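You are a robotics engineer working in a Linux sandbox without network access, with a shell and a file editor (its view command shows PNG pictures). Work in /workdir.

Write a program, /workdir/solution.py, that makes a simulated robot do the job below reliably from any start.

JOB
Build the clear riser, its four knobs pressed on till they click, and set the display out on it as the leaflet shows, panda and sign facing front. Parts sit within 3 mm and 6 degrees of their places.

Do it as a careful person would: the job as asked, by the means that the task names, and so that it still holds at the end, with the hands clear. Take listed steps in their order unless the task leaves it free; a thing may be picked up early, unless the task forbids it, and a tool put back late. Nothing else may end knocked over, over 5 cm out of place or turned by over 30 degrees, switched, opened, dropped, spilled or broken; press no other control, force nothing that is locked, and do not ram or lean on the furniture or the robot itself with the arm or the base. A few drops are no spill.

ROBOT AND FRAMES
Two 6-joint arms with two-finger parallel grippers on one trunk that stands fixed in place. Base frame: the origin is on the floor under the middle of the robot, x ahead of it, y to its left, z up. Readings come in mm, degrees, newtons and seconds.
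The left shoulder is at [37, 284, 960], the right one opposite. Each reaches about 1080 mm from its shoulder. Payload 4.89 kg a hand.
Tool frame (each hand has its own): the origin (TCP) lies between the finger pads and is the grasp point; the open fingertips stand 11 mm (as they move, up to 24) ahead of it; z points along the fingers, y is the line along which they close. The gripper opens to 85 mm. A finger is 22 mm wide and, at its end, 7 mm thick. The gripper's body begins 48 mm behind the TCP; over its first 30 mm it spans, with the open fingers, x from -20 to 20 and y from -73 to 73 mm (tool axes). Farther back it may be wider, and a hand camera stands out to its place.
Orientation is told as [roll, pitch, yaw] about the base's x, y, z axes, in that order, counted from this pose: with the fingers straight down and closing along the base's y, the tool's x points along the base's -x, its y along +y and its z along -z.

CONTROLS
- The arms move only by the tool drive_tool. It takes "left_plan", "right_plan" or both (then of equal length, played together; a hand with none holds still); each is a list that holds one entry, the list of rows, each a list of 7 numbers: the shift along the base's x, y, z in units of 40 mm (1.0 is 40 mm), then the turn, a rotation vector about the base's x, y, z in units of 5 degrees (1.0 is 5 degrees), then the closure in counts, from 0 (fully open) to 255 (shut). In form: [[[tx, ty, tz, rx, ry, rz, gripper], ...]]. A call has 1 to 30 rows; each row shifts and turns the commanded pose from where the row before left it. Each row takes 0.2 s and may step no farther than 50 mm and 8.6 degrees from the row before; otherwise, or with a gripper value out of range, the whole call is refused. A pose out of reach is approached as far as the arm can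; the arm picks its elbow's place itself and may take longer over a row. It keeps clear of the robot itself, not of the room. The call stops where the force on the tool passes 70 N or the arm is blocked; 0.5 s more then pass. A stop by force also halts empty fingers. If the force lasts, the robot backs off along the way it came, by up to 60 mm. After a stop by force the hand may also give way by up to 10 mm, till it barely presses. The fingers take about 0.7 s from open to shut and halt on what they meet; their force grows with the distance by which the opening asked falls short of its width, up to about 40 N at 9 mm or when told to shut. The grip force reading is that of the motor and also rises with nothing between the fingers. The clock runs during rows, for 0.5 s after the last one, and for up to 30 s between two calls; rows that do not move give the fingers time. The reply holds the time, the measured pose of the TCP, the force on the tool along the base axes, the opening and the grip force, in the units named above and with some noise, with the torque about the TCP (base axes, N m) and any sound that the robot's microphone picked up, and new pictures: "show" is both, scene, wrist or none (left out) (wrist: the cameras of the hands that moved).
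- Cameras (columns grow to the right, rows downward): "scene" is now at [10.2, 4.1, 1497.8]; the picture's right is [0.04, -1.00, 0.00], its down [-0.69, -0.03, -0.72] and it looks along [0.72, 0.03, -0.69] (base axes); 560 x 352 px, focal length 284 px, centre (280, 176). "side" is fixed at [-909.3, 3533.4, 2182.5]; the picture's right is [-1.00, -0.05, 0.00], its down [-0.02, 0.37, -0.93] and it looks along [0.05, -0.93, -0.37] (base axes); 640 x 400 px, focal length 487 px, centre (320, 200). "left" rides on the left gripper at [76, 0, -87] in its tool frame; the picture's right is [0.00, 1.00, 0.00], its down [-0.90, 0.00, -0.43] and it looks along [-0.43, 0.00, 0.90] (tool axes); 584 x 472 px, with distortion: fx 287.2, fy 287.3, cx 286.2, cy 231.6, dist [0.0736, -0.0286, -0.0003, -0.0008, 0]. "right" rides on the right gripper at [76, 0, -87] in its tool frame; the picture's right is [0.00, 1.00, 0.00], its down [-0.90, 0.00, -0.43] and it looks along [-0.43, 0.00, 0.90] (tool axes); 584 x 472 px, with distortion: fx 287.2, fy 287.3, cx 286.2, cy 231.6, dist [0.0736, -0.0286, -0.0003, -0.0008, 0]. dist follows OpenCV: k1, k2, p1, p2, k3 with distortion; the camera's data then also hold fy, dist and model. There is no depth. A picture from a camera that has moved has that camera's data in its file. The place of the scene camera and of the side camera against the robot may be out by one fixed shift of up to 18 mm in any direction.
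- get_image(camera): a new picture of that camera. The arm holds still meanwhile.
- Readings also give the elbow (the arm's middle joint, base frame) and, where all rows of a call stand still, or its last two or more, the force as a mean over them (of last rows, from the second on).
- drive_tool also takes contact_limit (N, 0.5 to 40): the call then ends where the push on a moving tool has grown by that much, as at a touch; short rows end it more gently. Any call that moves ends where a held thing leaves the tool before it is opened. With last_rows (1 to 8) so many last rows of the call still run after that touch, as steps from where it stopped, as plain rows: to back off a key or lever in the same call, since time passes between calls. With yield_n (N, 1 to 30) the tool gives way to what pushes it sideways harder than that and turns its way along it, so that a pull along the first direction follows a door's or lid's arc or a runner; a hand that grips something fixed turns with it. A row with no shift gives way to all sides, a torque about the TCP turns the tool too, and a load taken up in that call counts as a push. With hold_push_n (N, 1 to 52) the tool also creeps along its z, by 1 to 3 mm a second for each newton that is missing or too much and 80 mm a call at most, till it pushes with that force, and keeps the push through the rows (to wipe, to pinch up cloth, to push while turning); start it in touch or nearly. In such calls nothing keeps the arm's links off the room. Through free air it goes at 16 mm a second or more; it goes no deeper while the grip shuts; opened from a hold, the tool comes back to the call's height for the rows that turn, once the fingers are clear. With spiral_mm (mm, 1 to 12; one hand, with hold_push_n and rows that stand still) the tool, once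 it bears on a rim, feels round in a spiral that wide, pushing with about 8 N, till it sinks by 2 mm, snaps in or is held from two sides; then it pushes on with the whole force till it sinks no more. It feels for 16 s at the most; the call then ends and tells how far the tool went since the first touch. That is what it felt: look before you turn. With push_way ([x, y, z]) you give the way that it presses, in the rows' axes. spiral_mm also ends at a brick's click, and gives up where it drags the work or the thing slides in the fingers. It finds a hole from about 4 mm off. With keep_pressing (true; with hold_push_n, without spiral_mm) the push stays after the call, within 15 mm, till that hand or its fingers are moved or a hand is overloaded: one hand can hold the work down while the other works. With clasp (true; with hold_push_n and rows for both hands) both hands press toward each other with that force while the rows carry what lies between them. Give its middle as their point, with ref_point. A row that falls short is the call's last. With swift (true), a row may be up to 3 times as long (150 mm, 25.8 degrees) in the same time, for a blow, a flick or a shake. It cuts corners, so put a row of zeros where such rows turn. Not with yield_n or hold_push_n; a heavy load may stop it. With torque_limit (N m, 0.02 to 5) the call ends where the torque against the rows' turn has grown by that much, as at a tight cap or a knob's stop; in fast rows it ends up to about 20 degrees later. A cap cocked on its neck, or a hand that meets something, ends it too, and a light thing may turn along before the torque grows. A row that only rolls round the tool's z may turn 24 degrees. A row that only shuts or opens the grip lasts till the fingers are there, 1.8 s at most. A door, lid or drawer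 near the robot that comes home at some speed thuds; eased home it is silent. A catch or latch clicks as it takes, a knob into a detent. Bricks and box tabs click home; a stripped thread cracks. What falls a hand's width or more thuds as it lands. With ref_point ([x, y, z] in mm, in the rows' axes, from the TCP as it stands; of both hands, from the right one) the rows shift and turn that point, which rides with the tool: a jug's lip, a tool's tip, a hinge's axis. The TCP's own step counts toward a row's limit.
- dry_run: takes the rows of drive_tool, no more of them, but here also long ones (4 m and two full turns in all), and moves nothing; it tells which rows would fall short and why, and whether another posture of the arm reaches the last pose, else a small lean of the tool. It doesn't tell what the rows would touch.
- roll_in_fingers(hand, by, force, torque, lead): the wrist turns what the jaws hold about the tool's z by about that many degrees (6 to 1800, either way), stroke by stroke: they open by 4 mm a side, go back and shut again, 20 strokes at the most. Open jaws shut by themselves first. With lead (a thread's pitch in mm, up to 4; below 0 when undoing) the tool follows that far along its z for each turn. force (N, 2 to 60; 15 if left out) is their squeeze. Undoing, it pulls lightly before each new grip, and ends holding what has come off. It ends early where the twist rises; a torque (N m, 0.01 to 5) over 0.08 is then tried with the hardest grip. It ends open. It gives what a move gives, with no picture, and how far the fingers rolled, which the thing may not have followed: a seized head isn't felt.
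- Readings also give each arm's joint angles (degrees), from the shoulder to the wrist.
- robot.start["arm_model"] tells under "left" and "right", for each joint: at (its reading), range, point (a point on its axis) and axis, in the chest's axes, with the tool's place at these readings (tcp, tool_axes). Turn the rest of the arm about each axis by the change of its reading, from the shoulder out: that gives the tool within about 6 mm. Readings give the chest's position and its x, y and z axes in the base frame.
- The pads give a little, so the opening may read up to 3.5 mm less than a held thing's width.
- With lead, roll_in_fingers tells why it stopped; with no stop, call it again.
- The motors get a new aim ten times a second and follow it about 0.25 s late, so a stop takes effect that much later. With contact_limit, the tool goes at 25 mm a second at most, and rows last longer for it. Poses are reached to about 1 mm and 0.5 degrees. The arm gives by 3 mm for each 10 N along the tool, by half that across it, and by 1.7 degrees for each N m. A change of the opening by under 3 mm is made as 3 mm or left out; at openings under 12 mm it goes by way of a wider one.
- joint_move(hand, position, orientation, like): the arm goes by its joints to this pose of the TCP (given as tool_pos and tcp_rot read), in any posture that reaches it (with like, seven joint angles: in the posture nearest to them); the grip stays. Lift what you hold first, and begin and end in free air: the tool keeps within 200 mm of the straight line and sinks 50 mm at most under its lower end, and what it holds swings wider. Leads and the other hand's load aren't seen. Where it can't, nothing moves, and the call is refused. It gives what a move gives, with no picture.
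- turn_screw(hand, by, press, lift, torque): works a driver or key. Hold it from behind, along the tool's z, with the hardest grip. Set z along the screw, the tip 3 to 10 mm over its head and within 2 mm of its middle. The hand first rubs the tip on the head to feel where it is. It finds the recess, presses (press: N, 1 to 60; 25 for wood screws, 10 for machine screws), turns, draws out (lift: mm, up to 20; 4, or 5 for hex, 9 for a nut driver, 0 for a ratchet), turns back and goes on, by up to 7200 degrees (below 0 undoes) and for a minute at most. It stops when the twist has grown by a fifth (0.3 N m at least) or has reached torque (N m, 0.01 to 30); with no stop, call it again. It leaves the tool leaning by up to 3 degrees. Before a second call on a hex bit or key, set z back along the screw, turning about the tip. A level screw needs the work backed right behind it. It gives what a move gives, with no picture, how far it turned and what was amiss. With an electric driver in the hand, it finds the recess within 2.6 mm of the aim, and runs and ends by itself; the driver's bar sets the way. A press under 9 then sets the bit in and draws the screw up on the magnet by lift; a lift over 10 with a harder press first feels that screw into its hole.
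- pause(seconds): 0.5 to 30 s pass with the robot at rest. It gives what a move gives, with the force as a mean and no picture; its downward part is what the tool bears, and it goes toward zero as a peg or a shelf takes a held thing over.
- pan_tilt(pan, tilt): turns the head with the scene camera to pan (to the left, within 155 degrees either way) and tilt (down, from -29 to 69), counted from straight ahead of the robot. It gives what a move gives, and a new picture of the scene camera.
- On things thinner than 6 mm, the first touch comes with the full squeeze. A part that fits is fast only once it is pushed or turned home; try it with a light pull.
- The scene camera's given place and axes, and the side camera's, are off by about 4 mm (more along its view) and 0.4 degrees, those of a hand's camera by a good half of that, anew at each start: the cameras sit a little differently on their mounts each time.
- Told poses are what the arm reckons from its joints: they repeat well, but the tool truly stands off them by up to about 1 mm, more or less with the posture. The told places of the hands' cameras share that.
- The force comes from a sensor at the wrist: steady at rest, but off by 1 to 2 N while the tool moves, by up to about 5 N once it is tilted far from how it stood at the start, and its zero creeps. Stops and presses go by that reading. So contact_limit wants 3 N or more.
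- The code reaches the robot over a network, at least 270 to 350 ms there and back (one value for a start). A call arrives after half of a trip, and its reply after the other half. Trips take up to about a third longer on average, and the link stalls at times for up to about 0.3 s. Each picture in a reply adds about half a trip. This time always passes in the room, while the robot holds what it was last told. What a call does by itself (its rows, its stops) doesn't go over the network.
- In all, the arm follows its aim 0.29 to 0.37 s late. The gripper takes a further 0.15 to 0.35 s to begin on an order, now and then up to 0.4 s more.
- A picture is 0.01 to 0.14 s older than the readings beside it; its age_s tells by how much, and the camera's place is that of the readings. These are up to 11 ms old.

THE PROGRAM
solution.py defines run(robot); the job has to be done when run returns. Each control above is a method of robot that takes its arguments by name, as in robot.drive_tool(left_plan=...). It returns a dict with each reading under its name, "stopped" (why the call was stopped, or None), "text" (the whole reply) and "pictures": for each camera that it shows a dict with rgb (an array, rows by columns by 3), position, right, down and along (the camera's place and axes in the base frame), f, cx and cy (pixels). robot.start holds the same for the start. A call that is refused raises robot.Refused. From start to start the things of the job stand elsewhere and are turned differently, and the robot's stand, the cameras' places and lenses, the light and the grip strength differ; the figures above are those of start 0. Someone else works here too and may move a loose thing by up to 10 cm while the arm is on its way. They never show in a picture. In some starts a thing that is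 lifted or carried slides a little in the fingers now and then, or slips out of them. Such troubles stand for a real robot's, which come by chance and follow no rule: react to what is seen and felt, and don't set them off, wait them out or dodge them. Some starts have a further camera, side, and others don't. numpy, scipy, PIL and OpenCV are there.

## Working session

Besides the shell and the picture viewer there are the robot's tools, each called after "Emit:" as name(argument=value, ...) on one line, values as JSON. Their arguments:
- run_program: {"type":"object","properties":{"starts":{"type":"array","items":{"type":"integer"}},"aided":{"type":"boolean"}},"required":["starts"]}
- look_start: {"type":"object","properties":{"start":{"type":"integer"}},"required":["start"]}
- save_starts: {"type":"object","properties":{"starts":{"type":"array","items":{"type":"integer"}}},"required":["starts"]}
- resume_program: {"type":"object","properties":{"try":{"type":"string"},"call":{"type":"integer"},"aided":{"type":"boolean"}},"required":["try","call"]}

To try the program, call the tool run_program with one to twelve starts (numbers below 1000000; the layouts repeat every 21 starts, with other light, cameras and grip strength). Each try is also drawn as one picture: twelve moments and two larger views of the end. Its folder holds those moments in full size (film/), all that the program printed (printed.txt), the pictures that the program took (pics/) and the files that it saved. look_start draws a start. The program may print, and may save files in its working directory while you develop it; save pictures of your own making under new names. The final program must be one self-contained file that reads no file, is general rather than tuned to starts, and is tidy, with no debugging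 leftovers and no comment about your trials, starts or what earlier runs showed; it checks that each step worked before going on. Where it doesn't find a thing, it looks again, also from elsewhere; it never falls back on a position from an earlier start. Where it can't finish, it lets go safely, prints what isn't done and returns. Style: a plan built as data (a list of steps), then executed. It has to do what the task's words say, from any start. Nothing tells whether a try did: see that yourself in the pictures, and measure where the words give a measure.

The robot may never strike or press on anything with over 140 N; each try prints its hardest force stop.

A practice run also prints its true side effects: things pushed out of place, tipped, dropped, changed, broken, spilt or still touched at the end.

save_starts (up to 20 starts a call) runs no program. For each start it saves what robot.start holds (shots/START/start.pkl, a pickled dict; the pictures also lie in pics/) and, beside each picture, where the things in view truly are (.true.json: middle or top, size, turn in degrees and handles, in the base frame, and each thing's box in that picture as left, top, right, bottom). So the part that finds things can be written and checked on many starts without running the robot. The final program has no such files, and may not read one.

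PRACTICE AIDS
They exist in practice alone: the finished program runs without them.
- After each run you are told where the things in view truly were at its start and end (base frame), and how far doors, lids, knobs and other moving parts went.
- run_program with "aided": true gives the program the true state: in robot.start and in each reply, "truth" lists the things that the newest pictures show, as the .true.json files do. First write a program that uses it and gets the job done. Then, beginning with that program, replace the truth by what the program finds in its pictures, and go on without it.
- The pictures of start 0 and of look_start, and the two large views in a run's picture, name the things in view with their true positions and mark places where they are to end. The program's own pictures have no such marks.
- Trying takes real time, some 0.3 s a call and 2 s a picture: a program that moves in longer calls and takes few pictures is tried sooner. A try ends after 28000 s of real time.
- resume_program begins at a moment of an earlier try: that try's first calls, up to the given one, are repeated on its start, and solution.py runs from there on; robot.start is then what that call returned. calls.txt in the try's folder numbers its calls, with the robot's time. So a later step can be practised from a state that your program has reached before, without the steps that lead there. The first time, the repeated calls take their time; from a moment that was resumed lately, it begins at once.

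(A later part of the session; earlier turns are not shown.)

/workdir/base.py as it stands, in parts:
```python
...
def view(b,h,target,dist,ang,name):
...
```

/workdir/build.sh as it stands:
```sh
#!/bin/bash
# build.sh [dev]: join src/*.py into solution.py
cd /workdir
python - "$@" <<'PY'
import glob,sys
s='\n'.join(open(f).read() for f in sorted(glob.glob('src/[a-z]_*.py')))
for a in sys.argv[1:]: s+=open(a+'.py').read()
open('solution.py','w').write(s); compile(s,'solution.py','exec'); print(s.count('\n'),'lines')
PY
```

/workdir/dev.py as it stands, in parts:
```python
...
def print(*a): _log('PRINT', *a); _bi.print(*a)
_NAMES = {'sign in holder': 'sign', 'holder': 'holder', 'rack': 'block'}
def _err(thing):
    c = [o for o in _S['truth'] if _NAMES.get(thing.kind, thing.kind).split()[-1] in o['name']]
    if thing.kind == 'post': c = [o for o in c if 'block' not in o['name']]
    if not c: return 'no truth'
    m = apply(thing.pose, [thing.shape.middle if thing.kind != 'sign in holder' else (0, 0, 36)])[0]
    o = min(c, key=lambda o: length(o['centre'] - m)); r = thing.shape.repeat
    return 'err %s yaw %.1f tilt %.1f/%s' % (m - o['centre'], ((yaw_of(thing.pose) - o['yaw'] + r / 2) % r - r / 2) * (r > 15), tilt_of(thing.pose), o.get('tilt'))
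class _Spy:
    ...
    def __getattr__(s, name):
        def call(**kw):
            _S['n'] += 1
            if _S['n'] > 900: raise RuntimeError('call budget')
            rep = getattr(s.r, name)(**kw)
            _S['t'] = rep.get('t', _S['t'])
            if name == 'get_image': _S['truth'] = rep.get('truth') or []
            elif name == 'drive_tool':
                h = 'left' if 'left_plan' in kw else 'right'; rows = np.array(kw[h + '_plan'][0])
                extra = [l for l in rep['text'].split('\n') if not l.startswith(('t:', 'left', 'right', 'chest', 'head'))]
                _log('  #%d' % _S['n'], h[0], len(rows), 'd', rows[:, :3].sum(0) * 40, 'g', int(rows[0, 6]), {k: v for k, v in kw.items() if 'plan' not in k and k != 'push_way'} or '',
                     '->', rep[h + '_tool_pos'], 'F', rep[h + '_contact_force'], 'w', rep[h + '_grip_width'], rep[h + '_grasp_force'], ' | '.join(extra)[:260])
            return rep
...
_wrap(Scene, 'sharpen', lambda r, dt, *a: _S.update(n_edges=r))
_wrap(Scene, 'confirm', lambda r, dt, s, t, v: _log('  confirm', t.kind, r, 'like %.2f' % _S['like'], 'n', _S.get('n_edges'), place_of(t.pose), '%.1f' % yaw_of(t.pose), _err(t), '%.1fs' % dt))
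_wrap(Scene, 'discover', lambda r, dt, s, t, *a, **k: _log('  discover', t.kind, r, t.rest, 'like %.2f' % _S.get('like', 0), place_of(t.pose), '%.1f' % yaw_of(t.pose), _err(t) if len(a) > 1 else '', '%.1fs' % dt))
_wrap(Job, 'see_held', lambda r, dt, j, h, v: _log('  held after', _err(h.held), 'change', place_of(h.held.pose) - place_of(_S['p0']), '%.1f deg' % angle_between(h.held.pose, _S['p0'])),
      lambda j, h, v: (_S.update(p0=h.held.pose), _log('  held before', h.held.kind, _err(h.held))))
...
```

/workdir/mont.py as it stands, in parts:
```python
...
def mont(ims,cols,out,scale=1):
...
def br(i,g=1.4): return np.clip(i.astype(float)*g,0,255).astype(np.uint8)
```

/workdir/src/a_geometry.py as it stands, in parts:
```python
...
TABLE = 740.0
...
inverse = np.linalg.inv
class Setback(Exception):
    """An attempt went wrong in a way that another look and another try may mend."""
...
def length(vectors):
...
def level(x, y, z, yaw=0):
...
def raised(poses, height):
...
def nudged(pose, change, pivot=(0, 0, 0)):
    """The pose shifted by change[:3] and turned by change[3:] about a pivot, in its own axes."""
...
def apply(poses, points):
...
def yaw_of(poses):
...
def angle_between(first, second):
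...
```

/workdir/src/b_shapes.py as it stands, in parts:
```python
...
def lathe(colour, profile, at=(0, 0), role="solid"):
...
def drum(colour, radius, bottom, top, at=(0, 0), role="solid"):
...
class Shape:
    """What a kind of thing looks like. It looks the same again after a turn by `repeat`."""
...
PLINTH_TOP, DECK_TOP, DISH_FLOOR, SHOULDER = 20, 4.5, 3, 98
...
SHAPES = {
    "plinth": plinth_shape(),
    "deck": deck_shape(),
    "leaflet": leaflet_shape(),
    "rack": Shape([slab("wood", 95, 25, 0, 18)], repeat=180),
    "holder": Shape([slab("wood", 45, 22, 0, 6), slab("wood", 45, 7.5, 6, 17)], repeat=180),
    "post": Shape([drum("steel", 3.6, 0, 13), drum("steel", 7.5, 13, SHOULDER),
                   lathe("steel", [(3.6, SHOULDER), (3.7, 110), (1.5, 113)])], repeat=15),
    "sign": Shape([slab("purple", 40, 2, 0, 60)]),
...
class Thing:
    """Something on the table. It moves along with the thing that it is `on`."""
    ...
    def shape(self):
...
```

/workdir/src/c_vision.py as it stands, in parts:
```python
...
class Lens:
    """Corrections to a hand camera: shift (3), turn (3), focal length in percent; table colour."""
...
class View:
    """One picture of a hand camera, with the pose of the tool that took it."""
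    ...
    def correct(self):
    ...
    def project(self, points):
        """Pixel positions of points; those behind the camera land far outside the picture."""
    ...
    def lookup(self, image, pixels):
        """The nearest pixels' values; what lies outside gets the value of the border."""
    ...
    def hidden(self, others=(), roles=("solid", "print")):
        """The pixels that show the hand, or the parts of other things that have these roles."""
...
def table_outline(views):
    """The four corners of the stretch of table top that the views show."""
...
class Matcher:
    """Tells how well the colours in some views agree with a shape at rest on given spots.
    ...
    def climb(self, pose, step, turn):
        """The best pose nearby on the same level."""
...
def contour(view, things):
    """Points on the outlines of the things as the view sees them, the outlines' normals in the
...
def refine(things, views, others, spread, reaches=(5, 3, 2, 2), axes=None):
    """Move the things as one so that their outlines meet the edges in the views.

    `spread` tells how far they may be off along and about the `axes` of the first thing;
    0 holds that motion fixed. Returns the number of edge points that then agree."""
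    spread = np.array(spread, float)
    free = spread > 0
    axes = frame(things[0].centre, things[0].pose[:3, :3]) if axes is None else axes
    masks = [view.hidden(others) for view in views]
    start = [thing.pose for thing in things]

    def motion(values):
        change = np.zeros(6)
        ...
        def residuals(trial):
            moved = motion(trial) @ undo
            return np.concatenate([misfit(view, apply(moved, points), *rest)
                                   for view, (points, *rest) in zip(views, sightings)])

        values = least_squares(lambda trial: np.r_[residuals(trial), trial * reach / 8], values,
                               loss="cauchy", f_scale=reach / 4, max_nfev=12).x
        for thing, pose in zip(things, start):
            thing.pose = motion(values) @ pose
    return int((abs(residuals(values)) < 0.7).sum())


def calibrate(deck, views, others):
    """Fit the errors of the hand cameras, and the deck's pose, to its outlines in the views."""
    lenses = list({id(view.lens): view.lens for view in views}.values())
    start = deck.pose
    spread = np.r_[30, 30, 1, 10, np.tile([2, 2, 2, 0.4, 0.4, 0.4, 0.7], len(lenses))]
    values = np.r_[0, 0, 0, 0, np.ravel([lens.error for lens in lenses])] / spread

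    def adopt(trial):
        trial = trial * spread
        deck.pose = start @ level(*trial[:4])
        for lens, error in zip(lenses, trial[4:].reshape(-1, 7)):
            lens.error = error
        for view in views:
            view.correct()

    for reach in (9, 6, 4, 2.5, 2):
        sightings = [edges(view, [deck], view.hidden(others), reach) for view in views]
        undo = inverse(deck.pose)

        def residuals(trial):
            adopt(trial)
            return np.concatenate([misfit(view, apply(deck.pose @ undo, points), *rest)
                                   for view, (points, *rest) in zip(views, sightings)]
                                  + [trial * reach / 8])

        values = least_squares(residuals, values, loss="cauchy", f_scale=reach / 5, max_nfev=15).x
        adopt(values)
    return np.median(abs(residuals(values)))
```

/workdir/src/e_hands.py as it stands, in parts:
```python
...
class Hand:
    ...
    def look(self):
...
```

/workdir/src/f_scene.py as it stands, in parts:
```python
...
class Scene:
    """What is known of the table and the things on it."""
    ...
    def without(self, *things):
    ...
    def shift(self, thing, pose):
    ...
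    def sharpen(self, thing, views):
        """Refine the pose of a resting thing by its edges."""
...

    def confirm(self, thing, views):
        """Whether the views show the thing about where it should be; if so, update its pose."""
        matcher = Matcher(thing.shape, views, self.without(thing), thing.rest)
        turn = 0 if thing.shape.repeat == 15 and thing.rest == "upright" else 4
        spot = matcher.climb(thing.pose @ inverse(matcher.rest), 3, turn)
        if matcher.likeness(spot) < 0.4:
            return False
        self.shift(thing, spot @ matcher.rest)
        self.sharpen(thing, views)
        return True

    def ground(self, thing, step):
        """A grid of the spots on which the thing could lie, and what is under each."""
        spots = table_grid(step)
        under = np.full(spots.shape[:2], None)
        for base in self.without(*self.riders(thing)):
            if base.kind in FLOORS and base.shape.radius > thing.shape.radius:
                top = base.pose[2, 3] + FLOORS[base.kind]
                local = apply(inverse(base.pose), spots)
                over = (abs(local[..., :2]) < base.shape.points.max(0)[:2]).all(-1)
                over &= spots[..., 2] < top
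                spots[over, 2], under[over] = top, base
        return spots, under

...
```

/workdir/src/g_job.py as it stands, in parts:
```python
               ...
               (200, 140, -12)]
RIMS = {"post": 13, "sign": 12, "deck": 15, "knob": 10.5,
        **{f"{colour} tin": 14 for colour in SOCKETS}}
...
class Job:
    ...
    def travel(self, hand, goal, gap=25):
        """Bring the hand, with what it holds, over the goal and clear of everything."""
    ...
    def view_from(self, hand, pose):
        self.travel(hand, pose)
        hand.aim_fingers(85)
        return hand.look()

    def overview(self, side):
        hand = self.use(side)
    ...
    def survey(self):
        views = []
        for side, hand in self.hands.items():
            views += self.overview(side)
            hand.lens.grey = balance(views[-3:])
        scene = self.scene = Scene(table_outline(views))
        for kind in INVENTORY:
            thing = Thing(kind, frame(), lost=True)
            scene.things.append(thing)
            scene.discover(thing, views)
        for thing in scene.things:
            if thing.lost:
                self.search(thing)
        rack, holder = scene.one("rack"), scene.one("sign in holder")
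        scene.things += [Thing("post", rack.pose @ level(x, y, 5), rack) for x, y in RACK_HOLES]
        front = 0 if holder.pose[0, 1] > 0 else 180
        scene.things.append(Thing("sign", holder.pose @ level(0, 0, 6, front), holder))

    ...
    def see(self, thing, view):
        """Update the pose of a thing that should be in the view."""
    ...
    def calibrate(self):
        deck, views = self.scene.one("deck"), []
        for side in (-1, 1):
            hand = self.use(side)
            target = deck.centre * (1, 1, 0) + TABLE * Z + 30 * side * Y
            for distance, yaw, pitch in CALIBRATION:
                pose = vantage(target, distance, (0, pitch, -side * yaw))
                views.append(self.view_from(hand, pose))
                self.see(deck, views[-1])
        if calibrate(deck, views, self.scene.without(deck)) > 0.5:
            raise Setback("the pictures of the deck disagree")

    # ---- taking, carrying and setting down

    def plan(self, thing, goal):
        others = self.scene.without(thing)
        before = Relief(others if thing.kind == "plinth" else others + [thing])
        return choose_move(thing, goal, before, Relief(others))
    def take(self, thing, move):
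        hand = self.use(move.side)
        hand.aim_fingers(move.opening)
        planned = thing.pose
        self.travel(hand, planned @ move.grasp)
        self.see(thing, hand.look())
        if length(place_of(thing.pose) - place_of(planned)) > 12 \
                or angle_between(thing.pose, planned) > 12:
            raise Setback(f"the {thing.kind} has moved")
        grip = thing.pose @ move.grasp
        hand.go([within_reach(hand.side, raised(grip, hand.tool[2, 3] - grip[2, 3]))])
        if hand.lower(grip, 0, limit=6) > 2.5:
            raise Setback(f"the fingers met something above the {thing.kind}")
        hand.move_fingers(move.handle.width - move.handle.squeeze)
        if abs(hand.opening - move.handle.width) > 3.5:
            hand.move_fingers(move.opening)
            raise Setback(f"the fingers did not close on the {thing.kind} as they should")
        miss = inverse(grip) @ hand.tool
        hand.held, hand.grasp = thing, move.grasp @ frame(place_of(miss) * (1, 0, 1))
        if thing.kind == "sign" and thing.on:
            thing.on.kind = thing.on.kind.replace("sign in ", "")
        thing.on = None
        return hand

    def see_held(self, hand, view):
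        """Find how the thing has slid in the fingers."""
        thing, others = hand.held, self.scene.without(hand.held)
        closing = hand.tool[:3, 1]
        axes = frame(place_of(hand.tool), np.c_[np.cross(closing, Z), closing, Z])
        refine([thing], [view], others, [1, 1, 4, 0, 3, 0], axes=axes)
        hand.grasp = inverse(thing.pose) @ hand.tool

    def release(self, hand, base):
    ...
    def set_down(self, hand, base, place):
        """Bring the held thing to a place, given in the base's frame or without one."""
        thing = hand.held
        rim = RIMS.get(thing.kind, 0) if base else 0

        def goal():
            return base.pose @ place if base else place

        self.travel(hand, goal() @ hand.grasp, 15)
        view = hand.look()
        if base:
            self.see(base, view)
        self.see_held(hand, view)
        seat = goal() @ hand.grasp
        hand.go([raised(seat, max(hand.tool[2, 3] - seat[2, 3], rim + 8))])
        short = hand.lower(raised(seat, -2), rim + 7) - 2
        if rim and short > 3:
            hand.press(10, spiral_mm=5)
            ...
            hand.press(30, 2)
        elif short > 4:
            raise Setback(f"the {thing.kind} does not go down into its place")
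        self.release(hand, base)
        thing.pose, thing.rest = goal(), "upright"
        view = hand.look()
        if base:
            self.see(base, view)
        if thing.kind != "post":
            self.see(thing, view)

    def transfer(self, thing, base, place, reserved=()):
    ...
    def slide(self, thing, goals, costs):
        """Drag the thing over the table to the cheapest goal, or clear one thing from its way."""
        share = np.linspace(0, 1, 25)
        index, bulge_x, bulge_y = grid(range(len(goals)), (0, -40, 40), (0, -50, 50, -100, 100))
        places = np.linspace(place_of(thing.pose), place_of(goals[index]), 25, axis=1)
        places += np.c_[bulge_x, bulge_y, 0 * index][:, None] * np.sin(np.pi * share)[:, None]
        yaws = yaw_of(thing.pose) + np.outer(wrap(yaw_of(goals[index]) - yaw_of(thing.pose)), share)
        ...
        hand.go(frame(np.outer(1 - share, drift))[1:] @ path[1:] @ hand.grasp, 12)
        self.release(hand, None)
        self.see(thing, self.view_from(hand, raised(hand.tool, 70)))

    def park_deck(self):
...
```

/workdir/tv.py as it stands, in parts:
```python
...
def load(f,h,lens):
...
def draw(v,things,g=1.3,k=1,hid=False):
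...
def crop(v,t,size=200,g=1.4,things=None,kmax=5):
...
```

```bash
cd /workdir/runs/008_start1 && grep -v '#' log.txt | grep -v look | cut -c1-200 | head -100; grep -A40 'STEP stand post 1' log.txt | grep '#' | cut -c1-260
```

```text
   0.0 STEP find the parts call 0
  25.9   discover plinth True upright like 0.77 [877.   18.5 740. ] -89.9  0.8s
  25.9   discover rack True upright like 0.90 [938.4 396.7 740. ] 89.7  0.4s
  25.9   discover leaflet True upright like 0.83 [1024.3  283.5  740.5] -88.6  0.7s
  25.9   discover deck True upright like 0.73 [689.7  26.8 740. ] -92.3  1.3s
  25.9   discover red tub True upright like 0.78 [ 815.7 -359.7  740. ] 61.7  0.2s
  25.9   discover green tub True upright like 0.63 [ 921.3 -256.7  740. ] 100.4  0.2s
  25.9   discover yellow tin True upright like 0.87 [746.6 526.  740. ] 0.0  0.2s
  25.9   discover orange tin True upright like 0.64 [762.7 278.9 740. ] 0.0  0.2s
  25.9   discover blue tin True upright like 0.59 [847.8 560.1 740. ] 0.0  0.2s
  25.9   discover sign in holder True upright like 0.68 [ 694.  -303.5  740. ] 81.5  0.3s
  25.9   discover panda True upright like 0.69 [ 675.2 -205.2  740. ] -100.2  0.6s
  25.9   discover dish True upright like 0.89 [ 816.1 -250.5  740. ] 89.7  0.3s
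  25.9   discover truffle True upright like 0.78 [ 723.1 -460.   740. ] 0.0  0.2s
  25.9   discover truffle True upright like 0.74 [ 628.1 -300.8  740. ] 0.0  0.1s
  25.9   discover truffle True upright like 0.67 [ 984.3 -298.7  740. ] 0.0  0.1s
  25.9   discover knob True upright like 0.64 [921.6 264.7 740. ] 0.0  0.2s
  25.9   discover knob True upright like 0.59 [800.7 447.4 740. ] 0.0  0.2s
  25.9   discover knob True upright like 0.57 [867.8 296.3 740. ] 0.0  0.2s
  25.9   discover knob True upright like 0.52 [820.9 268.5 740. ] 0.0  0.2s
  25.9 STEP calibrate the hand cameras call 14
  36.9   confirm deck True like 1.00 n 416 [690.3  25.4 740. ] -92.9 err [ 1.3 -0.6  0. ] yaw 0.1 tilt 0.0/0 0.1s
  39.9   confirm deck True like 0.94 n 335 [690.6  26.  740. ] -92.8 err [ 1.6 -0.   0. ] yaw 0.2 tilt 0.0/0 0.1s
  45.1   confirm deck True like 1.00 n 383 [689.1  26.8 740. ] -92.9 err [0.1 0.8 0. ] yaw 0.1 tilt 0.0/0 0.1s
  49.1   confirm deck True like 0.90 n 325 [688.4  26.4 740. ] -92.9 err [-0.6  0.4  0. ] yaw 0.1 tilt 0.0/0 0.1s
  52.8   confirm deck True like 0.94 n 368 [688.3  25.6 740. ] -92.9 err [-0.7 -0.4  0. ] yaw 0.1 tilt 0.0/0 0.1s
  56.0   confirm deck True like 1.00 n 269 [688.   25.1 740. ] -92.7 err [-1.  -0.9  0. ] yaw 0.3 tilt 0.0/0 0.1s
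  67.9   confirm deck True like 0.96 n 199 [692.9  23.5 740. ] -92.6 err [ 3.9 -2.5 -0. ] yaw 0.4 tilt 0.0/0 0.1s
  70.8   confirm deck True like 0.95 n 166 [692.5  22.4 740. ] -92.7 err [ 3.5 -3.6 -0. ] yaw 0.3 tilt 0.0/0 0.1s
  76.0   confirm deck True like 0.85 n 190 [687.2  23.3 740. ] -93.0 err [-1.8 -2.7 -0. ] yaw -0.0 tilt 0.0/0 0.1s
  80.1   confirm deck True like 1.00 n 197 [685.5  23.3 740. ] -92.7 err [-3.5 -2.7 -0. ] yaw 0.3 tilt 0.0/0 0.1s
  83.7   confirm deck True like 0.92 n 183 [685.7  24.8 740. ] -92.5 err [-3.3 -1.2 -0. ] yaw 0.5 tilt 0.0/0 0.1s
  86.9   confirm deck True like 0.99 n 183 [686.7  29.1 740. ] -92.9 err [-2.3  3.1 -0. ] yaw 0.1 tilt 0.0/0 0.1s
  86.9   calibrated 0.19 [[1.41, 1.03, 2.33, 0.16, 0.59, -0.21, -0.25], [-2.1, 1.04, -0.01, 0.21, 0.26, -0.4, -0.53]]
  86.9 STEP slide the deck to the table's edge call 39
  86.9   plan deck [689.   25.5 741.4] -> [619.   45.5 740. ] R c0.4 w4 o19 | lean 0 roll -64 spare 111 | lean 0 roll -63 spare 156 0.4s
 102.3   confirm deck True like 1.00 n 199 [688.8  25.3 741.4] -92.5 err [-0.2 -0.7  1.4] yaw 0.5 tilt 0.0/0 0.1s
 121.0   confirm deck True like 0.93 n 263 [618.7  44.4 741. ] -89.8 err [-0.4 -0.6  1. ] yaw 0.2 tilt 0.1/0 0.1s
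 121.0 STEP draw the plinth within reach call 50
 121.0   plan plinth [877.   18.5 740. ] -> [800.7  40.  740. ] L c0.0 w36 o52 | lean 0 roll 18 spare 78 | lean 0 roll 18 spare 157 0.4s
 133.9   confirm plinth True like 0.69 n 234 [876.2  25.8 740. ] -90.4 err [ 0.2 -1.2  0. ] yaw -0.4 tilt 0.0/0 0.1s
 152.1   confirm plinth True like 0.68 n 340 [803.1  38.4 739.7] -90.3 err [-1.  -0.5 -0.3] yaw -0.3 tilt 0.3/0 0.1s
 152.1 STEP stand post 1 in the plinth call 61
 152.1   plan post [938.1 324.7 745. ] -> [877.3 201.1 746.4] L c0.3 w15 o30 | lean 0 roll 42 spare 37 | lean 0 roll 36 spare 75 0.4s
 157.2   confirm rack True like 0.96 n 189 [937.7 402.9 740. ] 90.1 no truth 0.1s
 168.6   confirm plinth True like 1.00 n 35 [804.2  38.6 739.7] -89.9 err [ 0.1 -0.3 -0.3] yaw 0.1 tilt 0.3/0 0.1s
 168.6   held before post err [-1.1 -0.2 -0.3] yaw 0.0 tilt 0.4/1
 168.6   held after err [-1.3 -0.9  2. ] yaw 0.0 tilt 0.9/1 change [ 0.5 -0.2  2.3] 0.8 deg
 178.8   confirm plinth True like 1.00 n 119 [803.8  38.2 739.7] -90.1 err [-0.3 -0.7 -0.3] yaw -0.1 tilt 0.3/0 0.1s
 178.8 STEP stand post 2 in the plinth call 73
 178.8   plan post [937.7 378.9 745. ] -> [ 876.9 -124.9  747.5] L c3.4 w15 o30 | lean 20 roll 41 spare 97 | lean 20 roll -4 spare 23 0.5s
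 182.8   confirm rack True like 0.96 n 339 [937.7 402.4 740. ] 90.0 no truth 0.1s
 193.7 PRINT stand post 2 in the plinth: the post slipped out of the fingers; trying again
 204.0   discover post False upright like 0.00 [922.2 253.2 778.6] 71.5 err [ 37.4 -41.1  32.1] yaw -0.0 tilt 0.3/14 0.2s
 228.8   discover post True upright like 0.55 [1077.6  519.7  740. ] -0.0 err [150.6  96.7  -4.5] yaw -0.0 tilt 0.0/0 0.6s
 228.8   plan post [937.7 426.4 745. ] -> [ 876.9 -124.9  747.5] L c3.7 w15 o30 | lean 20 roll 22 spare 115 | lean 20 roll -4 spare 23 0.4s
 239.4   confirm rack True like 0.75 n 136 [920.8 399.1 740. ] 76.2 no truth 0.1s
 239.4 PRINT stand post 2 in the plinth: the post has moved; trying again
 239.4   plan post [926.5 422.4 745. ] -> [ 876.9 -124.9  747.5] L c3.4 w15 o30 | lean 20 roll 39 spare 112 | lean 20 roll -4 spare 23 0.4s
 242.6   confirm rack True like 0.73 n 138 [920.6 399.1 740. ] 76.2 no truth 0.1s
 259.6   confirm plinth False like 0.00 n 138 [803.8  38.2 739.7] -90.1 err [-0.3 -0.7 -0.3] yaw -0.1 tilt 0.3/0 0.1s
 259.6 PRINT stand post 2 in the plinth: the plinth is not where it was; trying again
 270.8   discover plinth True upright like 0.72 [803.3  39.5 740. ] -90.0 err [-0.7  0.5  0. ] yaw 0.0 tilt 0.0/0 0.4s
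 276.0   confirm plinth False like 0.00 n 744 [803.3  39.5 740. ] -90.0 err [-0.7  0.5  0. ] yaw 0.0 tilt 0.0/0 0.1s
 276.0 PRINT stand post 2 in the plinth: the plinth is not where it was; trying again
 286.2   discover plinth True upright like 0.75 [803.3  39.4 740. ] -89.9 err [-0.7  0.4  0. ] yaw 0.1 tilt 0.0/0 0.4s
 291.4   confirm plinth False like 0.00 n 720 [803.3  39.4 740. ] -89.9 err [-0.7  0.4  0. ] yaw 0.1 tilt 0.0/0 0.1s
 291.4 PRINT stand post 2 in the plinth: the plinth is not where it was; trying again
 301.6   discover plinth True upright like 0.75 [803.3  39.3 740. ] -90.0 err [-0.7  0.3  0. ] yaw 0.0 tilt 0.0/0 0.4s
 306.9   confirm plinth False like 0.00 n 773 [803.3  39.3 740. ] -90.0 err [-0.7  0.3  0. ] yaw 0.0 tilt 0.0/0 0.1s
 306.9 PRINT stand post 2 in the plinth: the plinth is not where it was; trying again
 317.1   discover plinth True upright like 0.75 [803.5  39.5 740. ] -89.9 err [-0.5  0.5  0. ] yaw 0.1 tilt 0.0/0 0.4s
 322.3   confirm plinth False like 0.00 n 752 [803.5  39.5 740. ] -89.9 err [-0.5  0.5  0. ] yaw 0.1 tilt 0.0/0 0.1s
 322.3 PRINT stand post 2 in the plinth: the plinth is not where it was; trying again
 332.5   discover plinth True upright like 0.74 [803.3  39.4 740. ] -89.9 err [-0.7  0.4  0. ] yaw 0.1 tilt 0.0/0 0.4s
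 337.7   confirm plinth False like 0.00 n 786 [803.3  39.4 740. ] -89.9 err [-0.7  0.4  0. ] yaw 0.1 tilt 0.0/0 0.1s
 337.7 PRINT stand post 2 in the plinth: the plinth is not where it was; trying again
 337.7 PRINT Stopped: too many attempts. Not done: stand post 2 in the plinth; stand post 3 in the plinth; stand post 4 in the plinth; stand the sign in its slot; set the yellow tin in its socket; set
 337.7 END cpu 26 calls 137 pics 52
 157.2   #62 l 14 d [196.4 264.7  24.9] g 165  -> [938.1, 324.5, 901.4] F [0.0, 0.2, -0.1] w 30.0 0.0 
 159.1   #64 l 2 d [-0.3  6.4  0. ] g 165  -> [937.8, 331.1, 901.5] F [0.2, -0.6, 0.4] w 30.0 0.0 
 163.4   #65 l 17 d [ -0.   -0.2 -76. ] g 165 {'contact_limit': 6} -> [938.0, 330.7, 824.7] F [-0.4, -0.5, 0.6] w 30.0 0.1 
 165.7   #66 l 4 d [0. 0. 0.] g 246  -> [938.0, 330.7, 824.8] F [-0.1, -0.5, 0.5] w 14.9 39.9 
 168.6   #67 l 9 d [ -61.  -129.3   29.5] g 246  -> [876.8, 200.9, 854.0] F [0.5, 0.2, -1.3] w 14.9 40.3 
 170.5   #69 l 2 d [0.8 1.9 0. ] g 246  -> [877.5, 203.3, 853.9] F [0.6, -0.2, -0.9] w 14.9 39.9 
 174.7   #70 l 17 d [  0.1  -0.5 -32.1] g 246 {'contact_limit': 4} -> [877.5, 202.8, 826.6] F [-0.6, -0.4, -0.6] w 14.9 39.4 stopped in row 17 (left hand): the force on the tool changed by as much as was asked; the commanded pose now lies on the row's line, as
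 176.8   #71 l 4 d [0. 0. 0.] g 188  -> [877.5, 202.8, 826.6] F [-0.5, -0.7, -0.2] w 22.3 0.1 
 178.8   #72 l 5 d [ 0.  0. 85.] g 188  -> [877.2, 202.6, 911.6] F [0.6, -0.5, -0.5] w 22.3 0.0 
 182.8   #74 l 8 d [ 58.8 174.6  -2.6] g 165  -> [936.2, 377.5, 909.0] F [-0.7, -0.8, -0.4] w 30.5 0.0 
 184.7   #76 l 2 d [-0.2 -0.9  0. ] g 165  -> [936.2, 376.2, 909.2] F [-0.2, -0.7, -0.4] w 30.5 0.0 
 189.2   #77 l 18 d [ -0.2   0.4 -81.4] g 165 {'contact_limit': 6} -> [936.6, 376.2, 827.0] F [-0.5, -0.8, 0.0] w 30.5 0.0 
 191.2   #78 l 4 d [0. 0. 0.] g 246  -> [936.7, 376.2, 827.0] F [-0.4, -0.9, 0.2] w 14.9 39.4 
 193.7   #79 l 24 d [ -62.  -499.7   30.6] g 246  -> [920.4, 251.8, 860.6] F [-0.4, -0.3, -0.2] w 2.9 0.1 stopped in row 8 (left hand): the held thing left the tool; the commanded pose is now the measured one
 197.9   #80 l 16 d [-52.   65.4  82.9] g 246  -> [868.6, 317.6, 943.8] F [0.2, 0.0, 0.0] w 2.9 0.2 
 204.0   #82 l 18 d [  -0.2 -129.    -0.3] g 1  -> [868.7, 188.9, 943.0] F [-0.8, 0.3, -0.5] w 85.2 0.1 
 208.7   #84 l 15 d [-248.7  291.1  137. ] g 1  -> [619.7, 479.2, 1080.2] F [-0.3, -0.1, -0.1] w 85.2 0.0 
 211.9   #86 l 9 d [210.3 -59.2  -0.2] g 1  -> [830.7, 419.9, 1079.9] F [-0.2, -1.0, 0.3] w 85.2 0.0 
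 215.4   #88 l 10 d [-130.7 -269.9    0.1] g 1  -> [699.2, 151.0, 1080.3] F [0.1, -0.3, -0.6] w 85.2 0.1 
 219.4   #90 l 13 d [-159.2  369.   -20.3] g 1  -> [540.1, 519.7, 1059.9] F [-0.1, -1.4, -0.1] w 85.2 0.0 
```

```bash
cd /workdir && grep -h '#70\|#79' runs/008_start1/log.txt | cut -c1-520; cat >> tv.py <<'EOF'
class Shot:
    def __init__(s,f):
        d=pickle.load(open(f,'rb')); s.__dict__.update(d); s.name=f
        d['picture']['rgb']=cv2.imdecode(d['picture']['rgb'],1)
        s.view=View(d['picture'],Lens(d['error'],d['grey']),d['tool'],d['opening'])
        s.scene=Scene(np.eye(3)[:,:2]); s.scene.sides=d['sides']
        T=[Thing(k,p,None,r,l,pl) for k,p,o,r,l,pl in d['things']]
        for t,e in zip(T,d['things']): t.on=T[e[2]] if e[2] is not None else None
        s.scene.things=s.things=T; s.held=T[d['held']] if d['held'] is not None else None
def shots(run,*nums): return [Shot(glob.glob(f'/workdir/runs/{run}/p{n:03d}_*.pkl')[0]) for n in nums]
def sheet(S,cols=3,out='v/a.png',k=1,marks=True,g=1.3):
    ims=[]
    for s in S:
        im=draw(s.view,[t for t in s.things if not t.lost] if marks else [],g=g,k=k); cv2.putText(im,s.name.split('runs/')[1][:-4],(4,14),0,.45,(0,255,255)); ims.append(im)
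    mont(ims,cols,out)
EOF
cat > sh.py <<'EOF'
from tv import *
a=sys.argv[1:]; marks='-n' not in a; a=[x for x in a if x!='-n']
S=shots(a[0],*map(int,a[1:])); sheet(S,min(len(S),3 if len(S)!=4 else 2),marks=marks)
EOF
ls runs/008_start1 | sed -n 20,45p | tr '\n' ' '; python sh.py 008_start1 23 24 25 26 27 36
```

```text
 174.7   #70 l 17 d [  0.1  -0.5 -32.1] g 246 {'contact_limit': 4} -> [877.5, 202.8, 826.6] F [-0.6, -0.4, -0.6] w 14.9 39.4 stopped in row 17 (left hand): the force on the tool changed by as much as was asked; the commanded pose now lies on the row's line, as far along as the tool got
 193.7   #79 l 24 d [ -62.  -499.7   30.6] g 246  -> [920.4, 251.8, 860.6] F [-0.4, -0.3, -0.2] w 2.9 0.1 stopped in row 8 (left hand): the held thing left the tool; the commanded pose is now the measured one
p015_calibrate_l.pkl p016_calibrate_l.pkl p017_calibrate_l.pkl p018_calibrate_l.pkl p019_take_r.pkl p020_slide_r.pkl p021_take_l.pkl p022_slide_l.pkl p023_take_l.pkl p024_set_down_l.pkl p025_set_down_l.pkl p026_take_l.pkl p027_search_l.pkl p028_search_l.pkl p029_overview_l.pkl p030_overview_l.pkl p031_overview_l.pkl p032_overview_r.pkl p033_overview_r.pkl p034_overview_r.pkl p035_take_l.pkl p036_take_l.pkl p037_set_down_l.pkl p038_search_l.pkl p039_search_l.pkl p040_set_down_l.pkl 
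```

View /workdir/v/a.png

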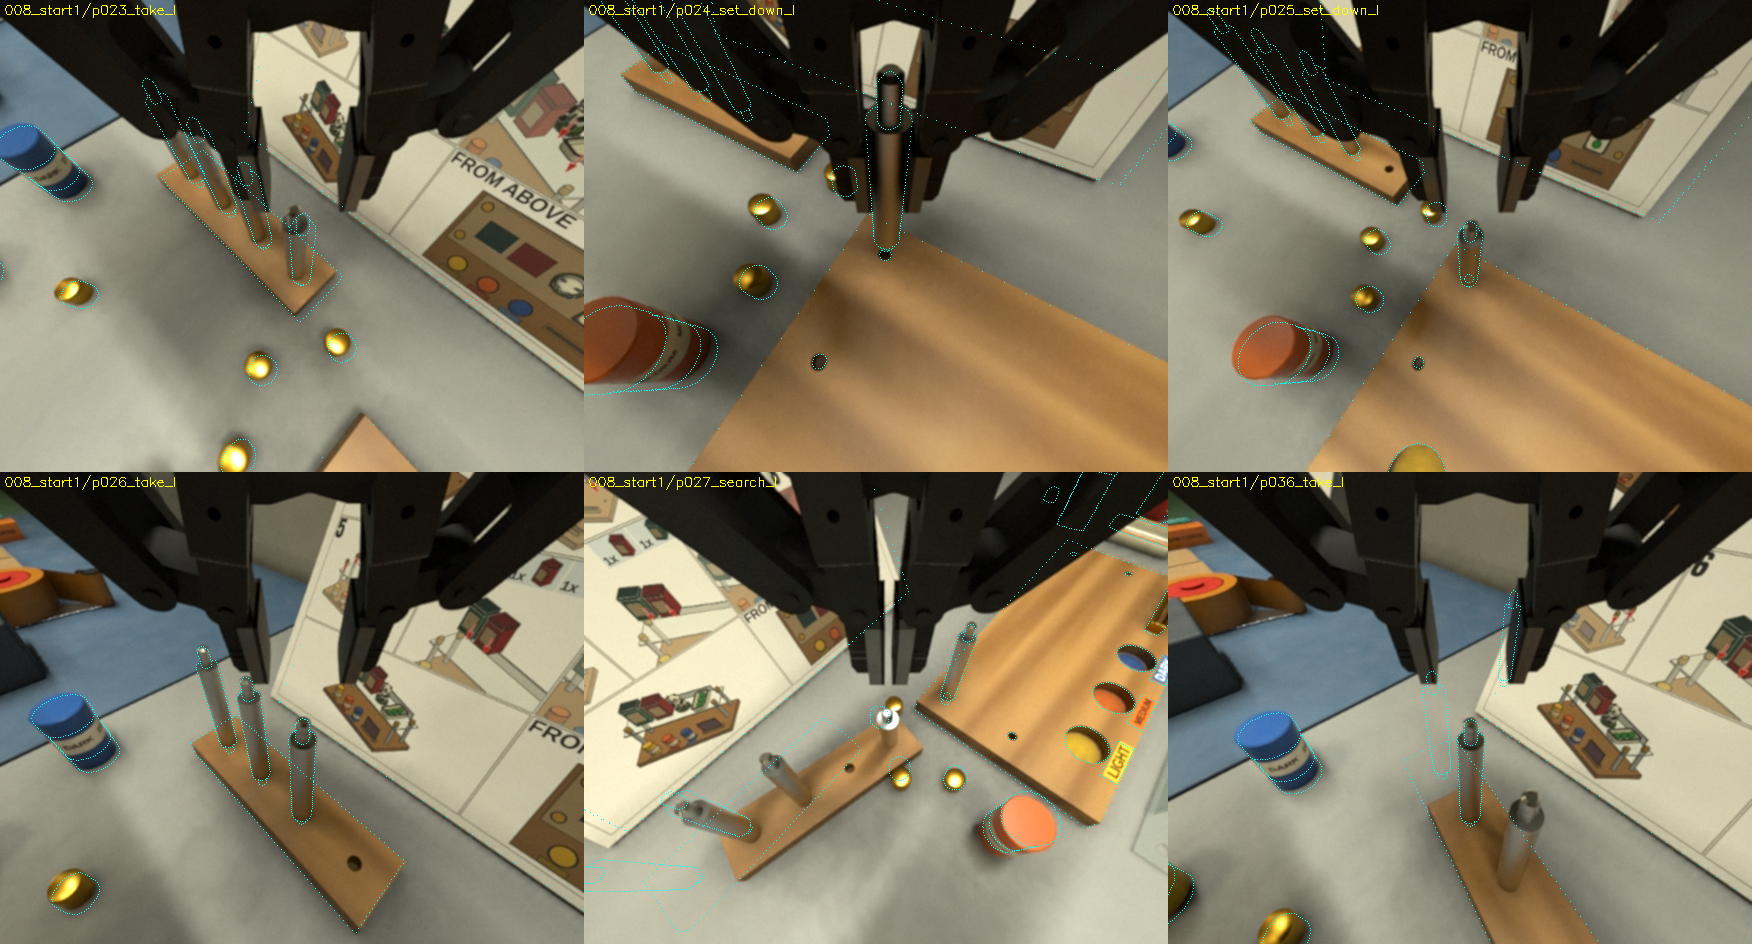

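```bash
cd /workdir && cat > t8.py <<'EOF'
from tv import *
S=shots('008_start1',24,26,37,36)
ims=[]
s=S[0]; t=s.held; ims.append(crop(s.view,t,500,g=2.2,kmax=8))
def zoom(v,P,size=500,k=8,g=2.2):
    m=v.project(np.array(P,float)); c=size/2
    return br(cv2.warpAffine(v.picture['rgb'][...,::-1],np.array([[-k,0,c+k*m[0]],[0,-k,c+k*m[1]]]),(size,size),flags=cv2.INTER_CUBIC),g).copy()
ims.append(zoom(s.view,apply(t.pose,[(0,0,105)])[0],k=6))
s=S[1]; t=[t for t in s.things if t.kind=='post'][1]; ims.append(zoom(s.view,apply(t.pose,[(0,0,105)])[0],k=10,g=1.8))
mont(ims,3,'v/a.png')
EOF
python t8.py
```

```text
(no output)
```

View /workdir/v/a.png

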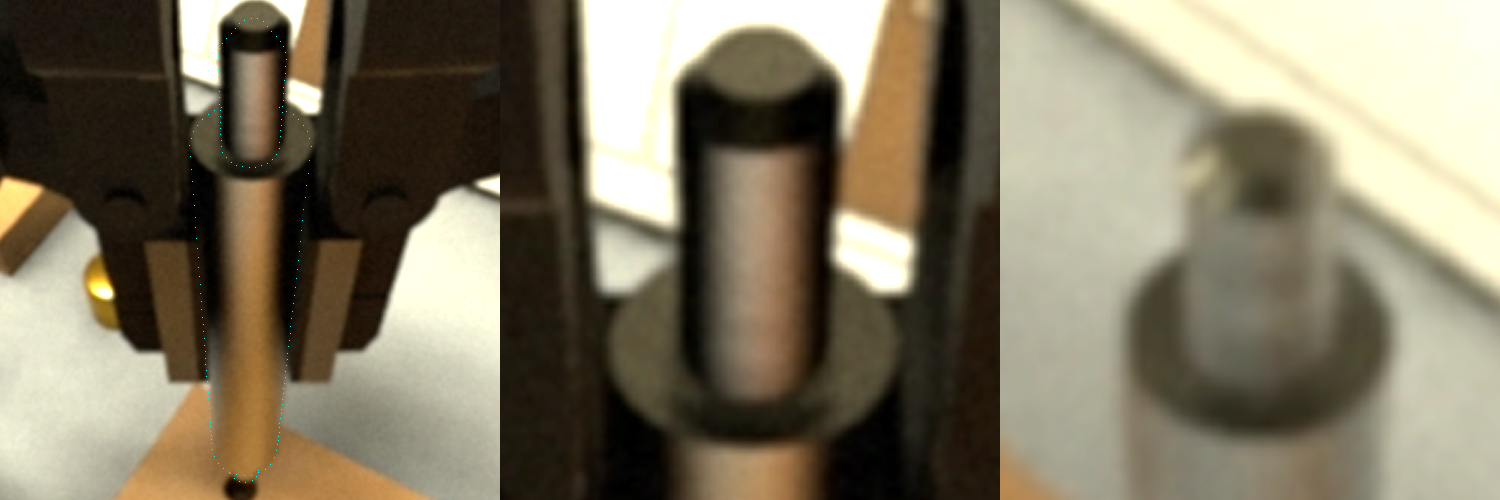

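```bash
cd /workdir && cat > fit.py <<'EOF'
from tv import *
from scipy.optimize import minimize
def strength(v,things,mask):
    P,A,Ln=contour(v,things); u=v.project(P); ok=~v.lookup(mask,u)
    u,A=u[ok],A[ok]
    f=lambda d:cv2.remap(v.rgb,*(u+d*A).astype(np.float32).T[:,:,None].copy(),cv2.INTER_CUBIC)[:,0]
    return np.sqrt(length(f(.7)-f(-.7))).mean() if len(u) else 0
def fit(kind,make,x0,steps,cases,move=(0,1,2)):
    """cases: (view,pose,mask); every case has own shift"""
    x0=np.array(x0,float); off=np.zeros((len(cases),6))
    def sc(x,i,o): 
        v,p,m=cases[i]; return strength(v,[Thing(kind,nudged(p,o))],m)
    x=x0.copy()
    for it,s in enumerate((1,1,.5,.5,.25,.25)):
        SHAPES[kind]=make(x)
        for i in range(len(cases)):
            for a in move:
                c=[off[i]+np.eye(6)[a]*d*s for d in (0,-.5,.5,-1,1)]; off[i]=max(c,key=lambda o:sc(x,i,o))
        for j in range(len(x)):
            best=None
            for d in (0,-1,1,-2,2):
                y=x.copy(); y[j]+=d*s*steps[j]; SHAPES[kind]=make(y); q=sum(sc(y,i,off[i]) for i in range(len(cases)))
                if best is None or q>best[0]: best=q,y
            x=best[1]
        print(x.round(2).tolist(),round(best[0],2))
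    SHAPES[kind]=make(x); print(off[:,:3]); return x,off
EOF
cat > t8.py <<'EOF'
from fit import *
S=shots('008_start1',24,25,26,36,37)
cases=[]
for s in S:
    for o in s.truth:
        if o['name']=='riser post' and o['tilt']<3:
            p=level(*o['centre'][:2],o['foot_top_z'][0]); u=s.view.project(apply(p,[(0,0,105)]))[0]
            m=s.view.hidden(); d=length(s.view.eye-apply(p,[(0,0,105)])[0])
            if not s.view.lookup(m,u) and d<260: cases.append((s.view,p,m)); print(s.name[-20:],o['centre'],d)
make=lambda x:Shape([drum("steel",3.6,0,13),drum("steel",7.5,13,x[0]),drum("steel",x[1],x[0],x[2]),lathe("steel",[(x[1],x[2]),(x[3],113)])],15)
x,off=fit('post',make,[97,3.75,110,2.6],[.6,.15,.6,.3],cases,move=(0,1))
ims=[]
for (v,p,m),o in zip(cases,off):
    t=Thing('post',nudged(p,o)); u=v.project(apply(t.pose,[(0,0,103)]))[0]; k=150*length(v.eye-t.centre-45*Z)/287/12; c=150
    im=br(cv2.warpAffine(v.picture['rgb'][...,::-1],np.array([[-k,0,c+k*u[0]],[0,-k,c+k*u[1]]]),(300,300),flags=cv2.INTER_CUBIC),2).copy()
    for q in (c-k*(v.project(contour(v,[t])[0])-u)).round().astype(int): cv2.circle(im,tuple(q.tolist()),1,(255,255,0),-1)
    ims.append(im)
mont(ims[:6],6,'v/a.png')
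EOF
OMP_NUM_THREADS=1 python t8.py
```

```text
/p024_set_down_l.pkl [878.0, 201.0, 831.0] 96.14165384747025
/p025_set_down_l.pkl [877.0, 202.0, 803.0] 163.30775776232497
art1/p026_take_l.pkl [939.0, 475.0, 801.0] 215.36648617517173
art1/p026_take_l.pkl [938.0, 379.0, 801.0] 153.0451401273802
art1/p036_take_l.pkl [927.0, 423.0, 801.0] 153.0162681152239
art1/p036_take_l.pkl [915.0, 377.0, 801.0] 131.44035736154612
/p037_set_down_l.pkl [878.0, -124.0, 832.0] 108.27114104196086
[97.6, 3.9, 110.6, 3.2] 28.7
[98.8, 3.9, 111.2, 3.2] 29.45
[98.8, 3.9, 111.5, 3.35] 30.3
[98.8, 3.9, 111.5, 3.35] 30.8
[98.8, 3.94, 111.5, 3.42] 30.97
[98.8, 3.94, 111.5, 3.42] 31.05
[[-0.1  0.4  0. ]
 [ 0.2 -0.8  0. ]
 [-1.2 -0.4  0. ]
 [ 0.  -0.4  0. ]
 [-0.6 -0.4  0. ]
 [-0.4 -1.6  0. ]
 [ 0.1 -1.6  0. ]]
```

View /workdir/v/a.png

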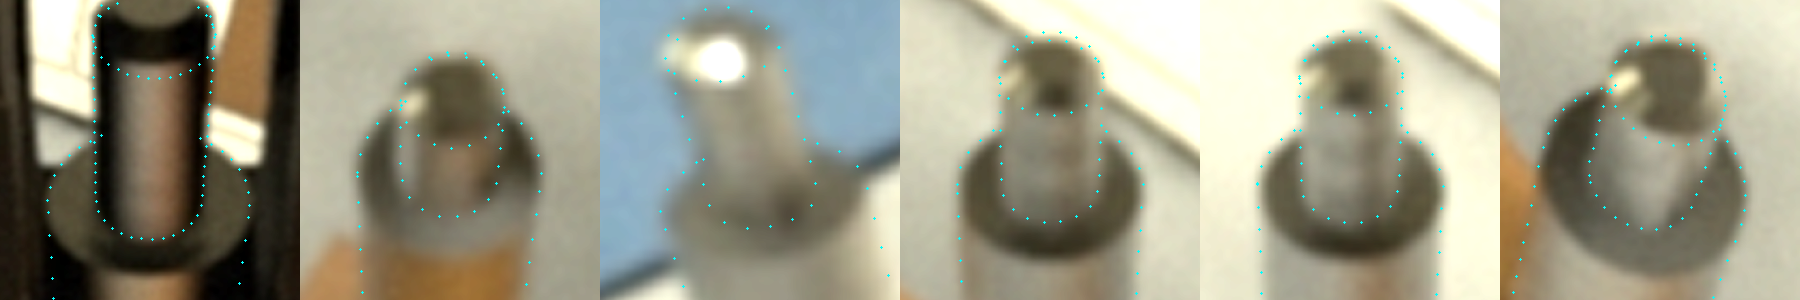

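```bash
cd /workdir && cat > ed.py <<'EOF'
def sub(f,a,b):
    f=[p for p in __import__('glob').glob('/workdir/src/%s_*.py'%f)][0] if len(f)==1 else f
    s=open(f).read(); assert s.count(a)==1,(f,s.count(a),a); open(f,'w').write(s.replace(a,b))
def between(f,a,z,b):
    """replace from a up to (not including) z"""
    f=[p for p in __import__('glob').glob('/workdir/src/%s_*.py'%f)][0] if len(f)==1 else f
    s=open(f).read(); assert s.count(a)==1,(f,s.count(a),a); i=s.index(a); j=s.index(z,i+1) if z else len(s); open(f,'w').write(s[:i]+b+s[j:])
EOF
python - <<'EOF'
from ed import *
sub('b','''                   lathe("steel", [(3.6, SHOULDER), (3.7, 110), (1.5, 113)])], repeat=15),''','''                   drum("steel", 7.5, SHOULDER - 0.1, SHOULDER + 0.1, role="print"),
                   lathe("steel", [(3.8, SHOULDER), (3.8, 112), (2.6, 113.3)])], repeat=15),''')
sub('c','''    0 holds that motion fixed. Returns the number of edge points that then agree."""''','''    0 holds that motion fixed. Returns how many outline points then lie on an edge, and what
    share that is of those in sight."""''')
sub('c','''    return int((abs(residuals(values)) < 0.7).sum())
''','''    agreeing = (abs(residuals(values)) < 0.8).sum()
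    in_sight = sum((~view.lookup(mask, view.project(contour(view, things)[0]))).sum()
                   for view, mask in zip(views, masks))
    return agreeing, agreeing / max(in_sight, 1)
''')
sub('c','spread = np.r_[30, 30, 1, 10,','spread = np.r_[30, 30, 0.15, 10,')
between('f','    def confirm(','    def ground(','''    def confirm(self, thing, views):
        """Whether the views show the thing about where it should be; if so, update its pose."""
        matcher = Matcher(thing.shape, views, self.without(thing), thing.rest)
        turn = 0 if thing.shape.repeat == 15 and thing.rest == "upright" else 4
        expected, fits = thing.pose, []
        climbed = matcher.climb(expected @ inverse(matcher.rest), 3, turn) @ matcher.rest
        for start in (expected, climbed):
            self.shift(thing, start)
            fits.append((*self.sharpen(thing, views), thing.pose))
        count, share, pose = max(fits, key=lambda fit: fit[0])
        likeness = matcher.likeness(pose @ inverse(matcher.rest))
        self.debug = count, share, likeness, [f[0] for f in fits]
        there = count >= 10 and (share > 0.55 or share > 0.3 and likeness > 0.5)
        self.shift(thing, pose if there else expected)
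        return there

''')
sub('g','''        scene = self.scene = Scene(table_outline(views))
''','''        scene = self.scene = Scene(table_outline(views))
        self.first_views = views
''')
sub('g','''            raise Setback("the pictures of the deck disagree")
''','''            raise Setback("the pictures of the deck disagree")
        for view in self.first_views:
            view.correct()
        for thing in self.scene.without(deck):
            if thing.on is None:
                self.scene.confirm(thing, self.first_views)
''')
sub('g','''        self.travel(hand, goal() @ hand.grasp, 15)
''','''        self.travel(hand, goal() @ hand.grasp, 18 if thing.kind in SHALLOW else 38)
''')
sub('g','''RIMS = {''','''SHALLOW = ["knob", "truffle", "dish", "deck"]
RIMS = {''')
sub('g','''        refine([thing], [view], others, [1, 1, 4, 0, 3, 0], axes=axes)
''','''        gripped, fits = thing.pose, []
        for drop in range(0, 1 if thing.kind in SHALLOW else 33, 4):
            thing.pose = raised(gripped, -drop)
            count, share = refine([thing], [view], others, [1, 1, 4, 0, 3, 0], axes=axes)
            fits.append((share + 0.1 * (drop == 0), thing.pose))
        self.debug = [round(float(f[0]), 2) for f in fits]
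        thing.pose = max(fits, key=lambda fit: fit[0])[1]
''')
sub('g','''        self.release(hand, None)
''','''        self.release(hand, None)
        thing.pose = level(*thing.pose[:2, 3], TABLE, yaw_of(thing.pose))
''')
sub('g','''        if thing.kind != "post":
            self.see(thing, view)
''','''        self.see(thing, view)
''')
sub('g','''        miss = inverse(grip) @ hand.tool
''','''        hand.look()
        miss = inverse(grip) @ hand.tool
''')
sub('dev.py',"""'like %.2f' % _S['like'], 'n', _S.get('n_edges'), place_of""","""'n %d share %.2f like %.2f %s' % s.debug, place_of""")
sub('dev.py',"""'%.1f deg' % angle_between(h.held.pose, _S['p0']))""","""'%.1f deg' % angle_between(h.held.pose, _S['p0']), j.debug)""")
sub('dev.py',"""' | '.join(extra)[:260])""","""' | '.join(extra).replace('the force on the tool changed by as much as was asked; the commanded pose now lies on the row\\'s line, as far along as the tool got', 'TOUCH').replace(' (left hand)', '').replace(' (right hand)', '')[:300])""")
sub('dev.py',"_NAMES = {'sign in holder': 'sign', 'holder': 'holder', 'rack': 'block'}","_NAMES = {'sign in holder': 'sign', 'holder': 'rest', 'rack': 'block'}")
sub('dev.py',"""    if thing.kind == 'post': c = [o for o in c if 'block' not in o['name']]""","""    if thing.kind != 'rack': c = [o for o in c if 'block' not in o['name'] and ('rest' not in o['name']) == (thing.kind != 'holder')]""")
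EOF
./build.sh dev
```

```text
1560 lines
```

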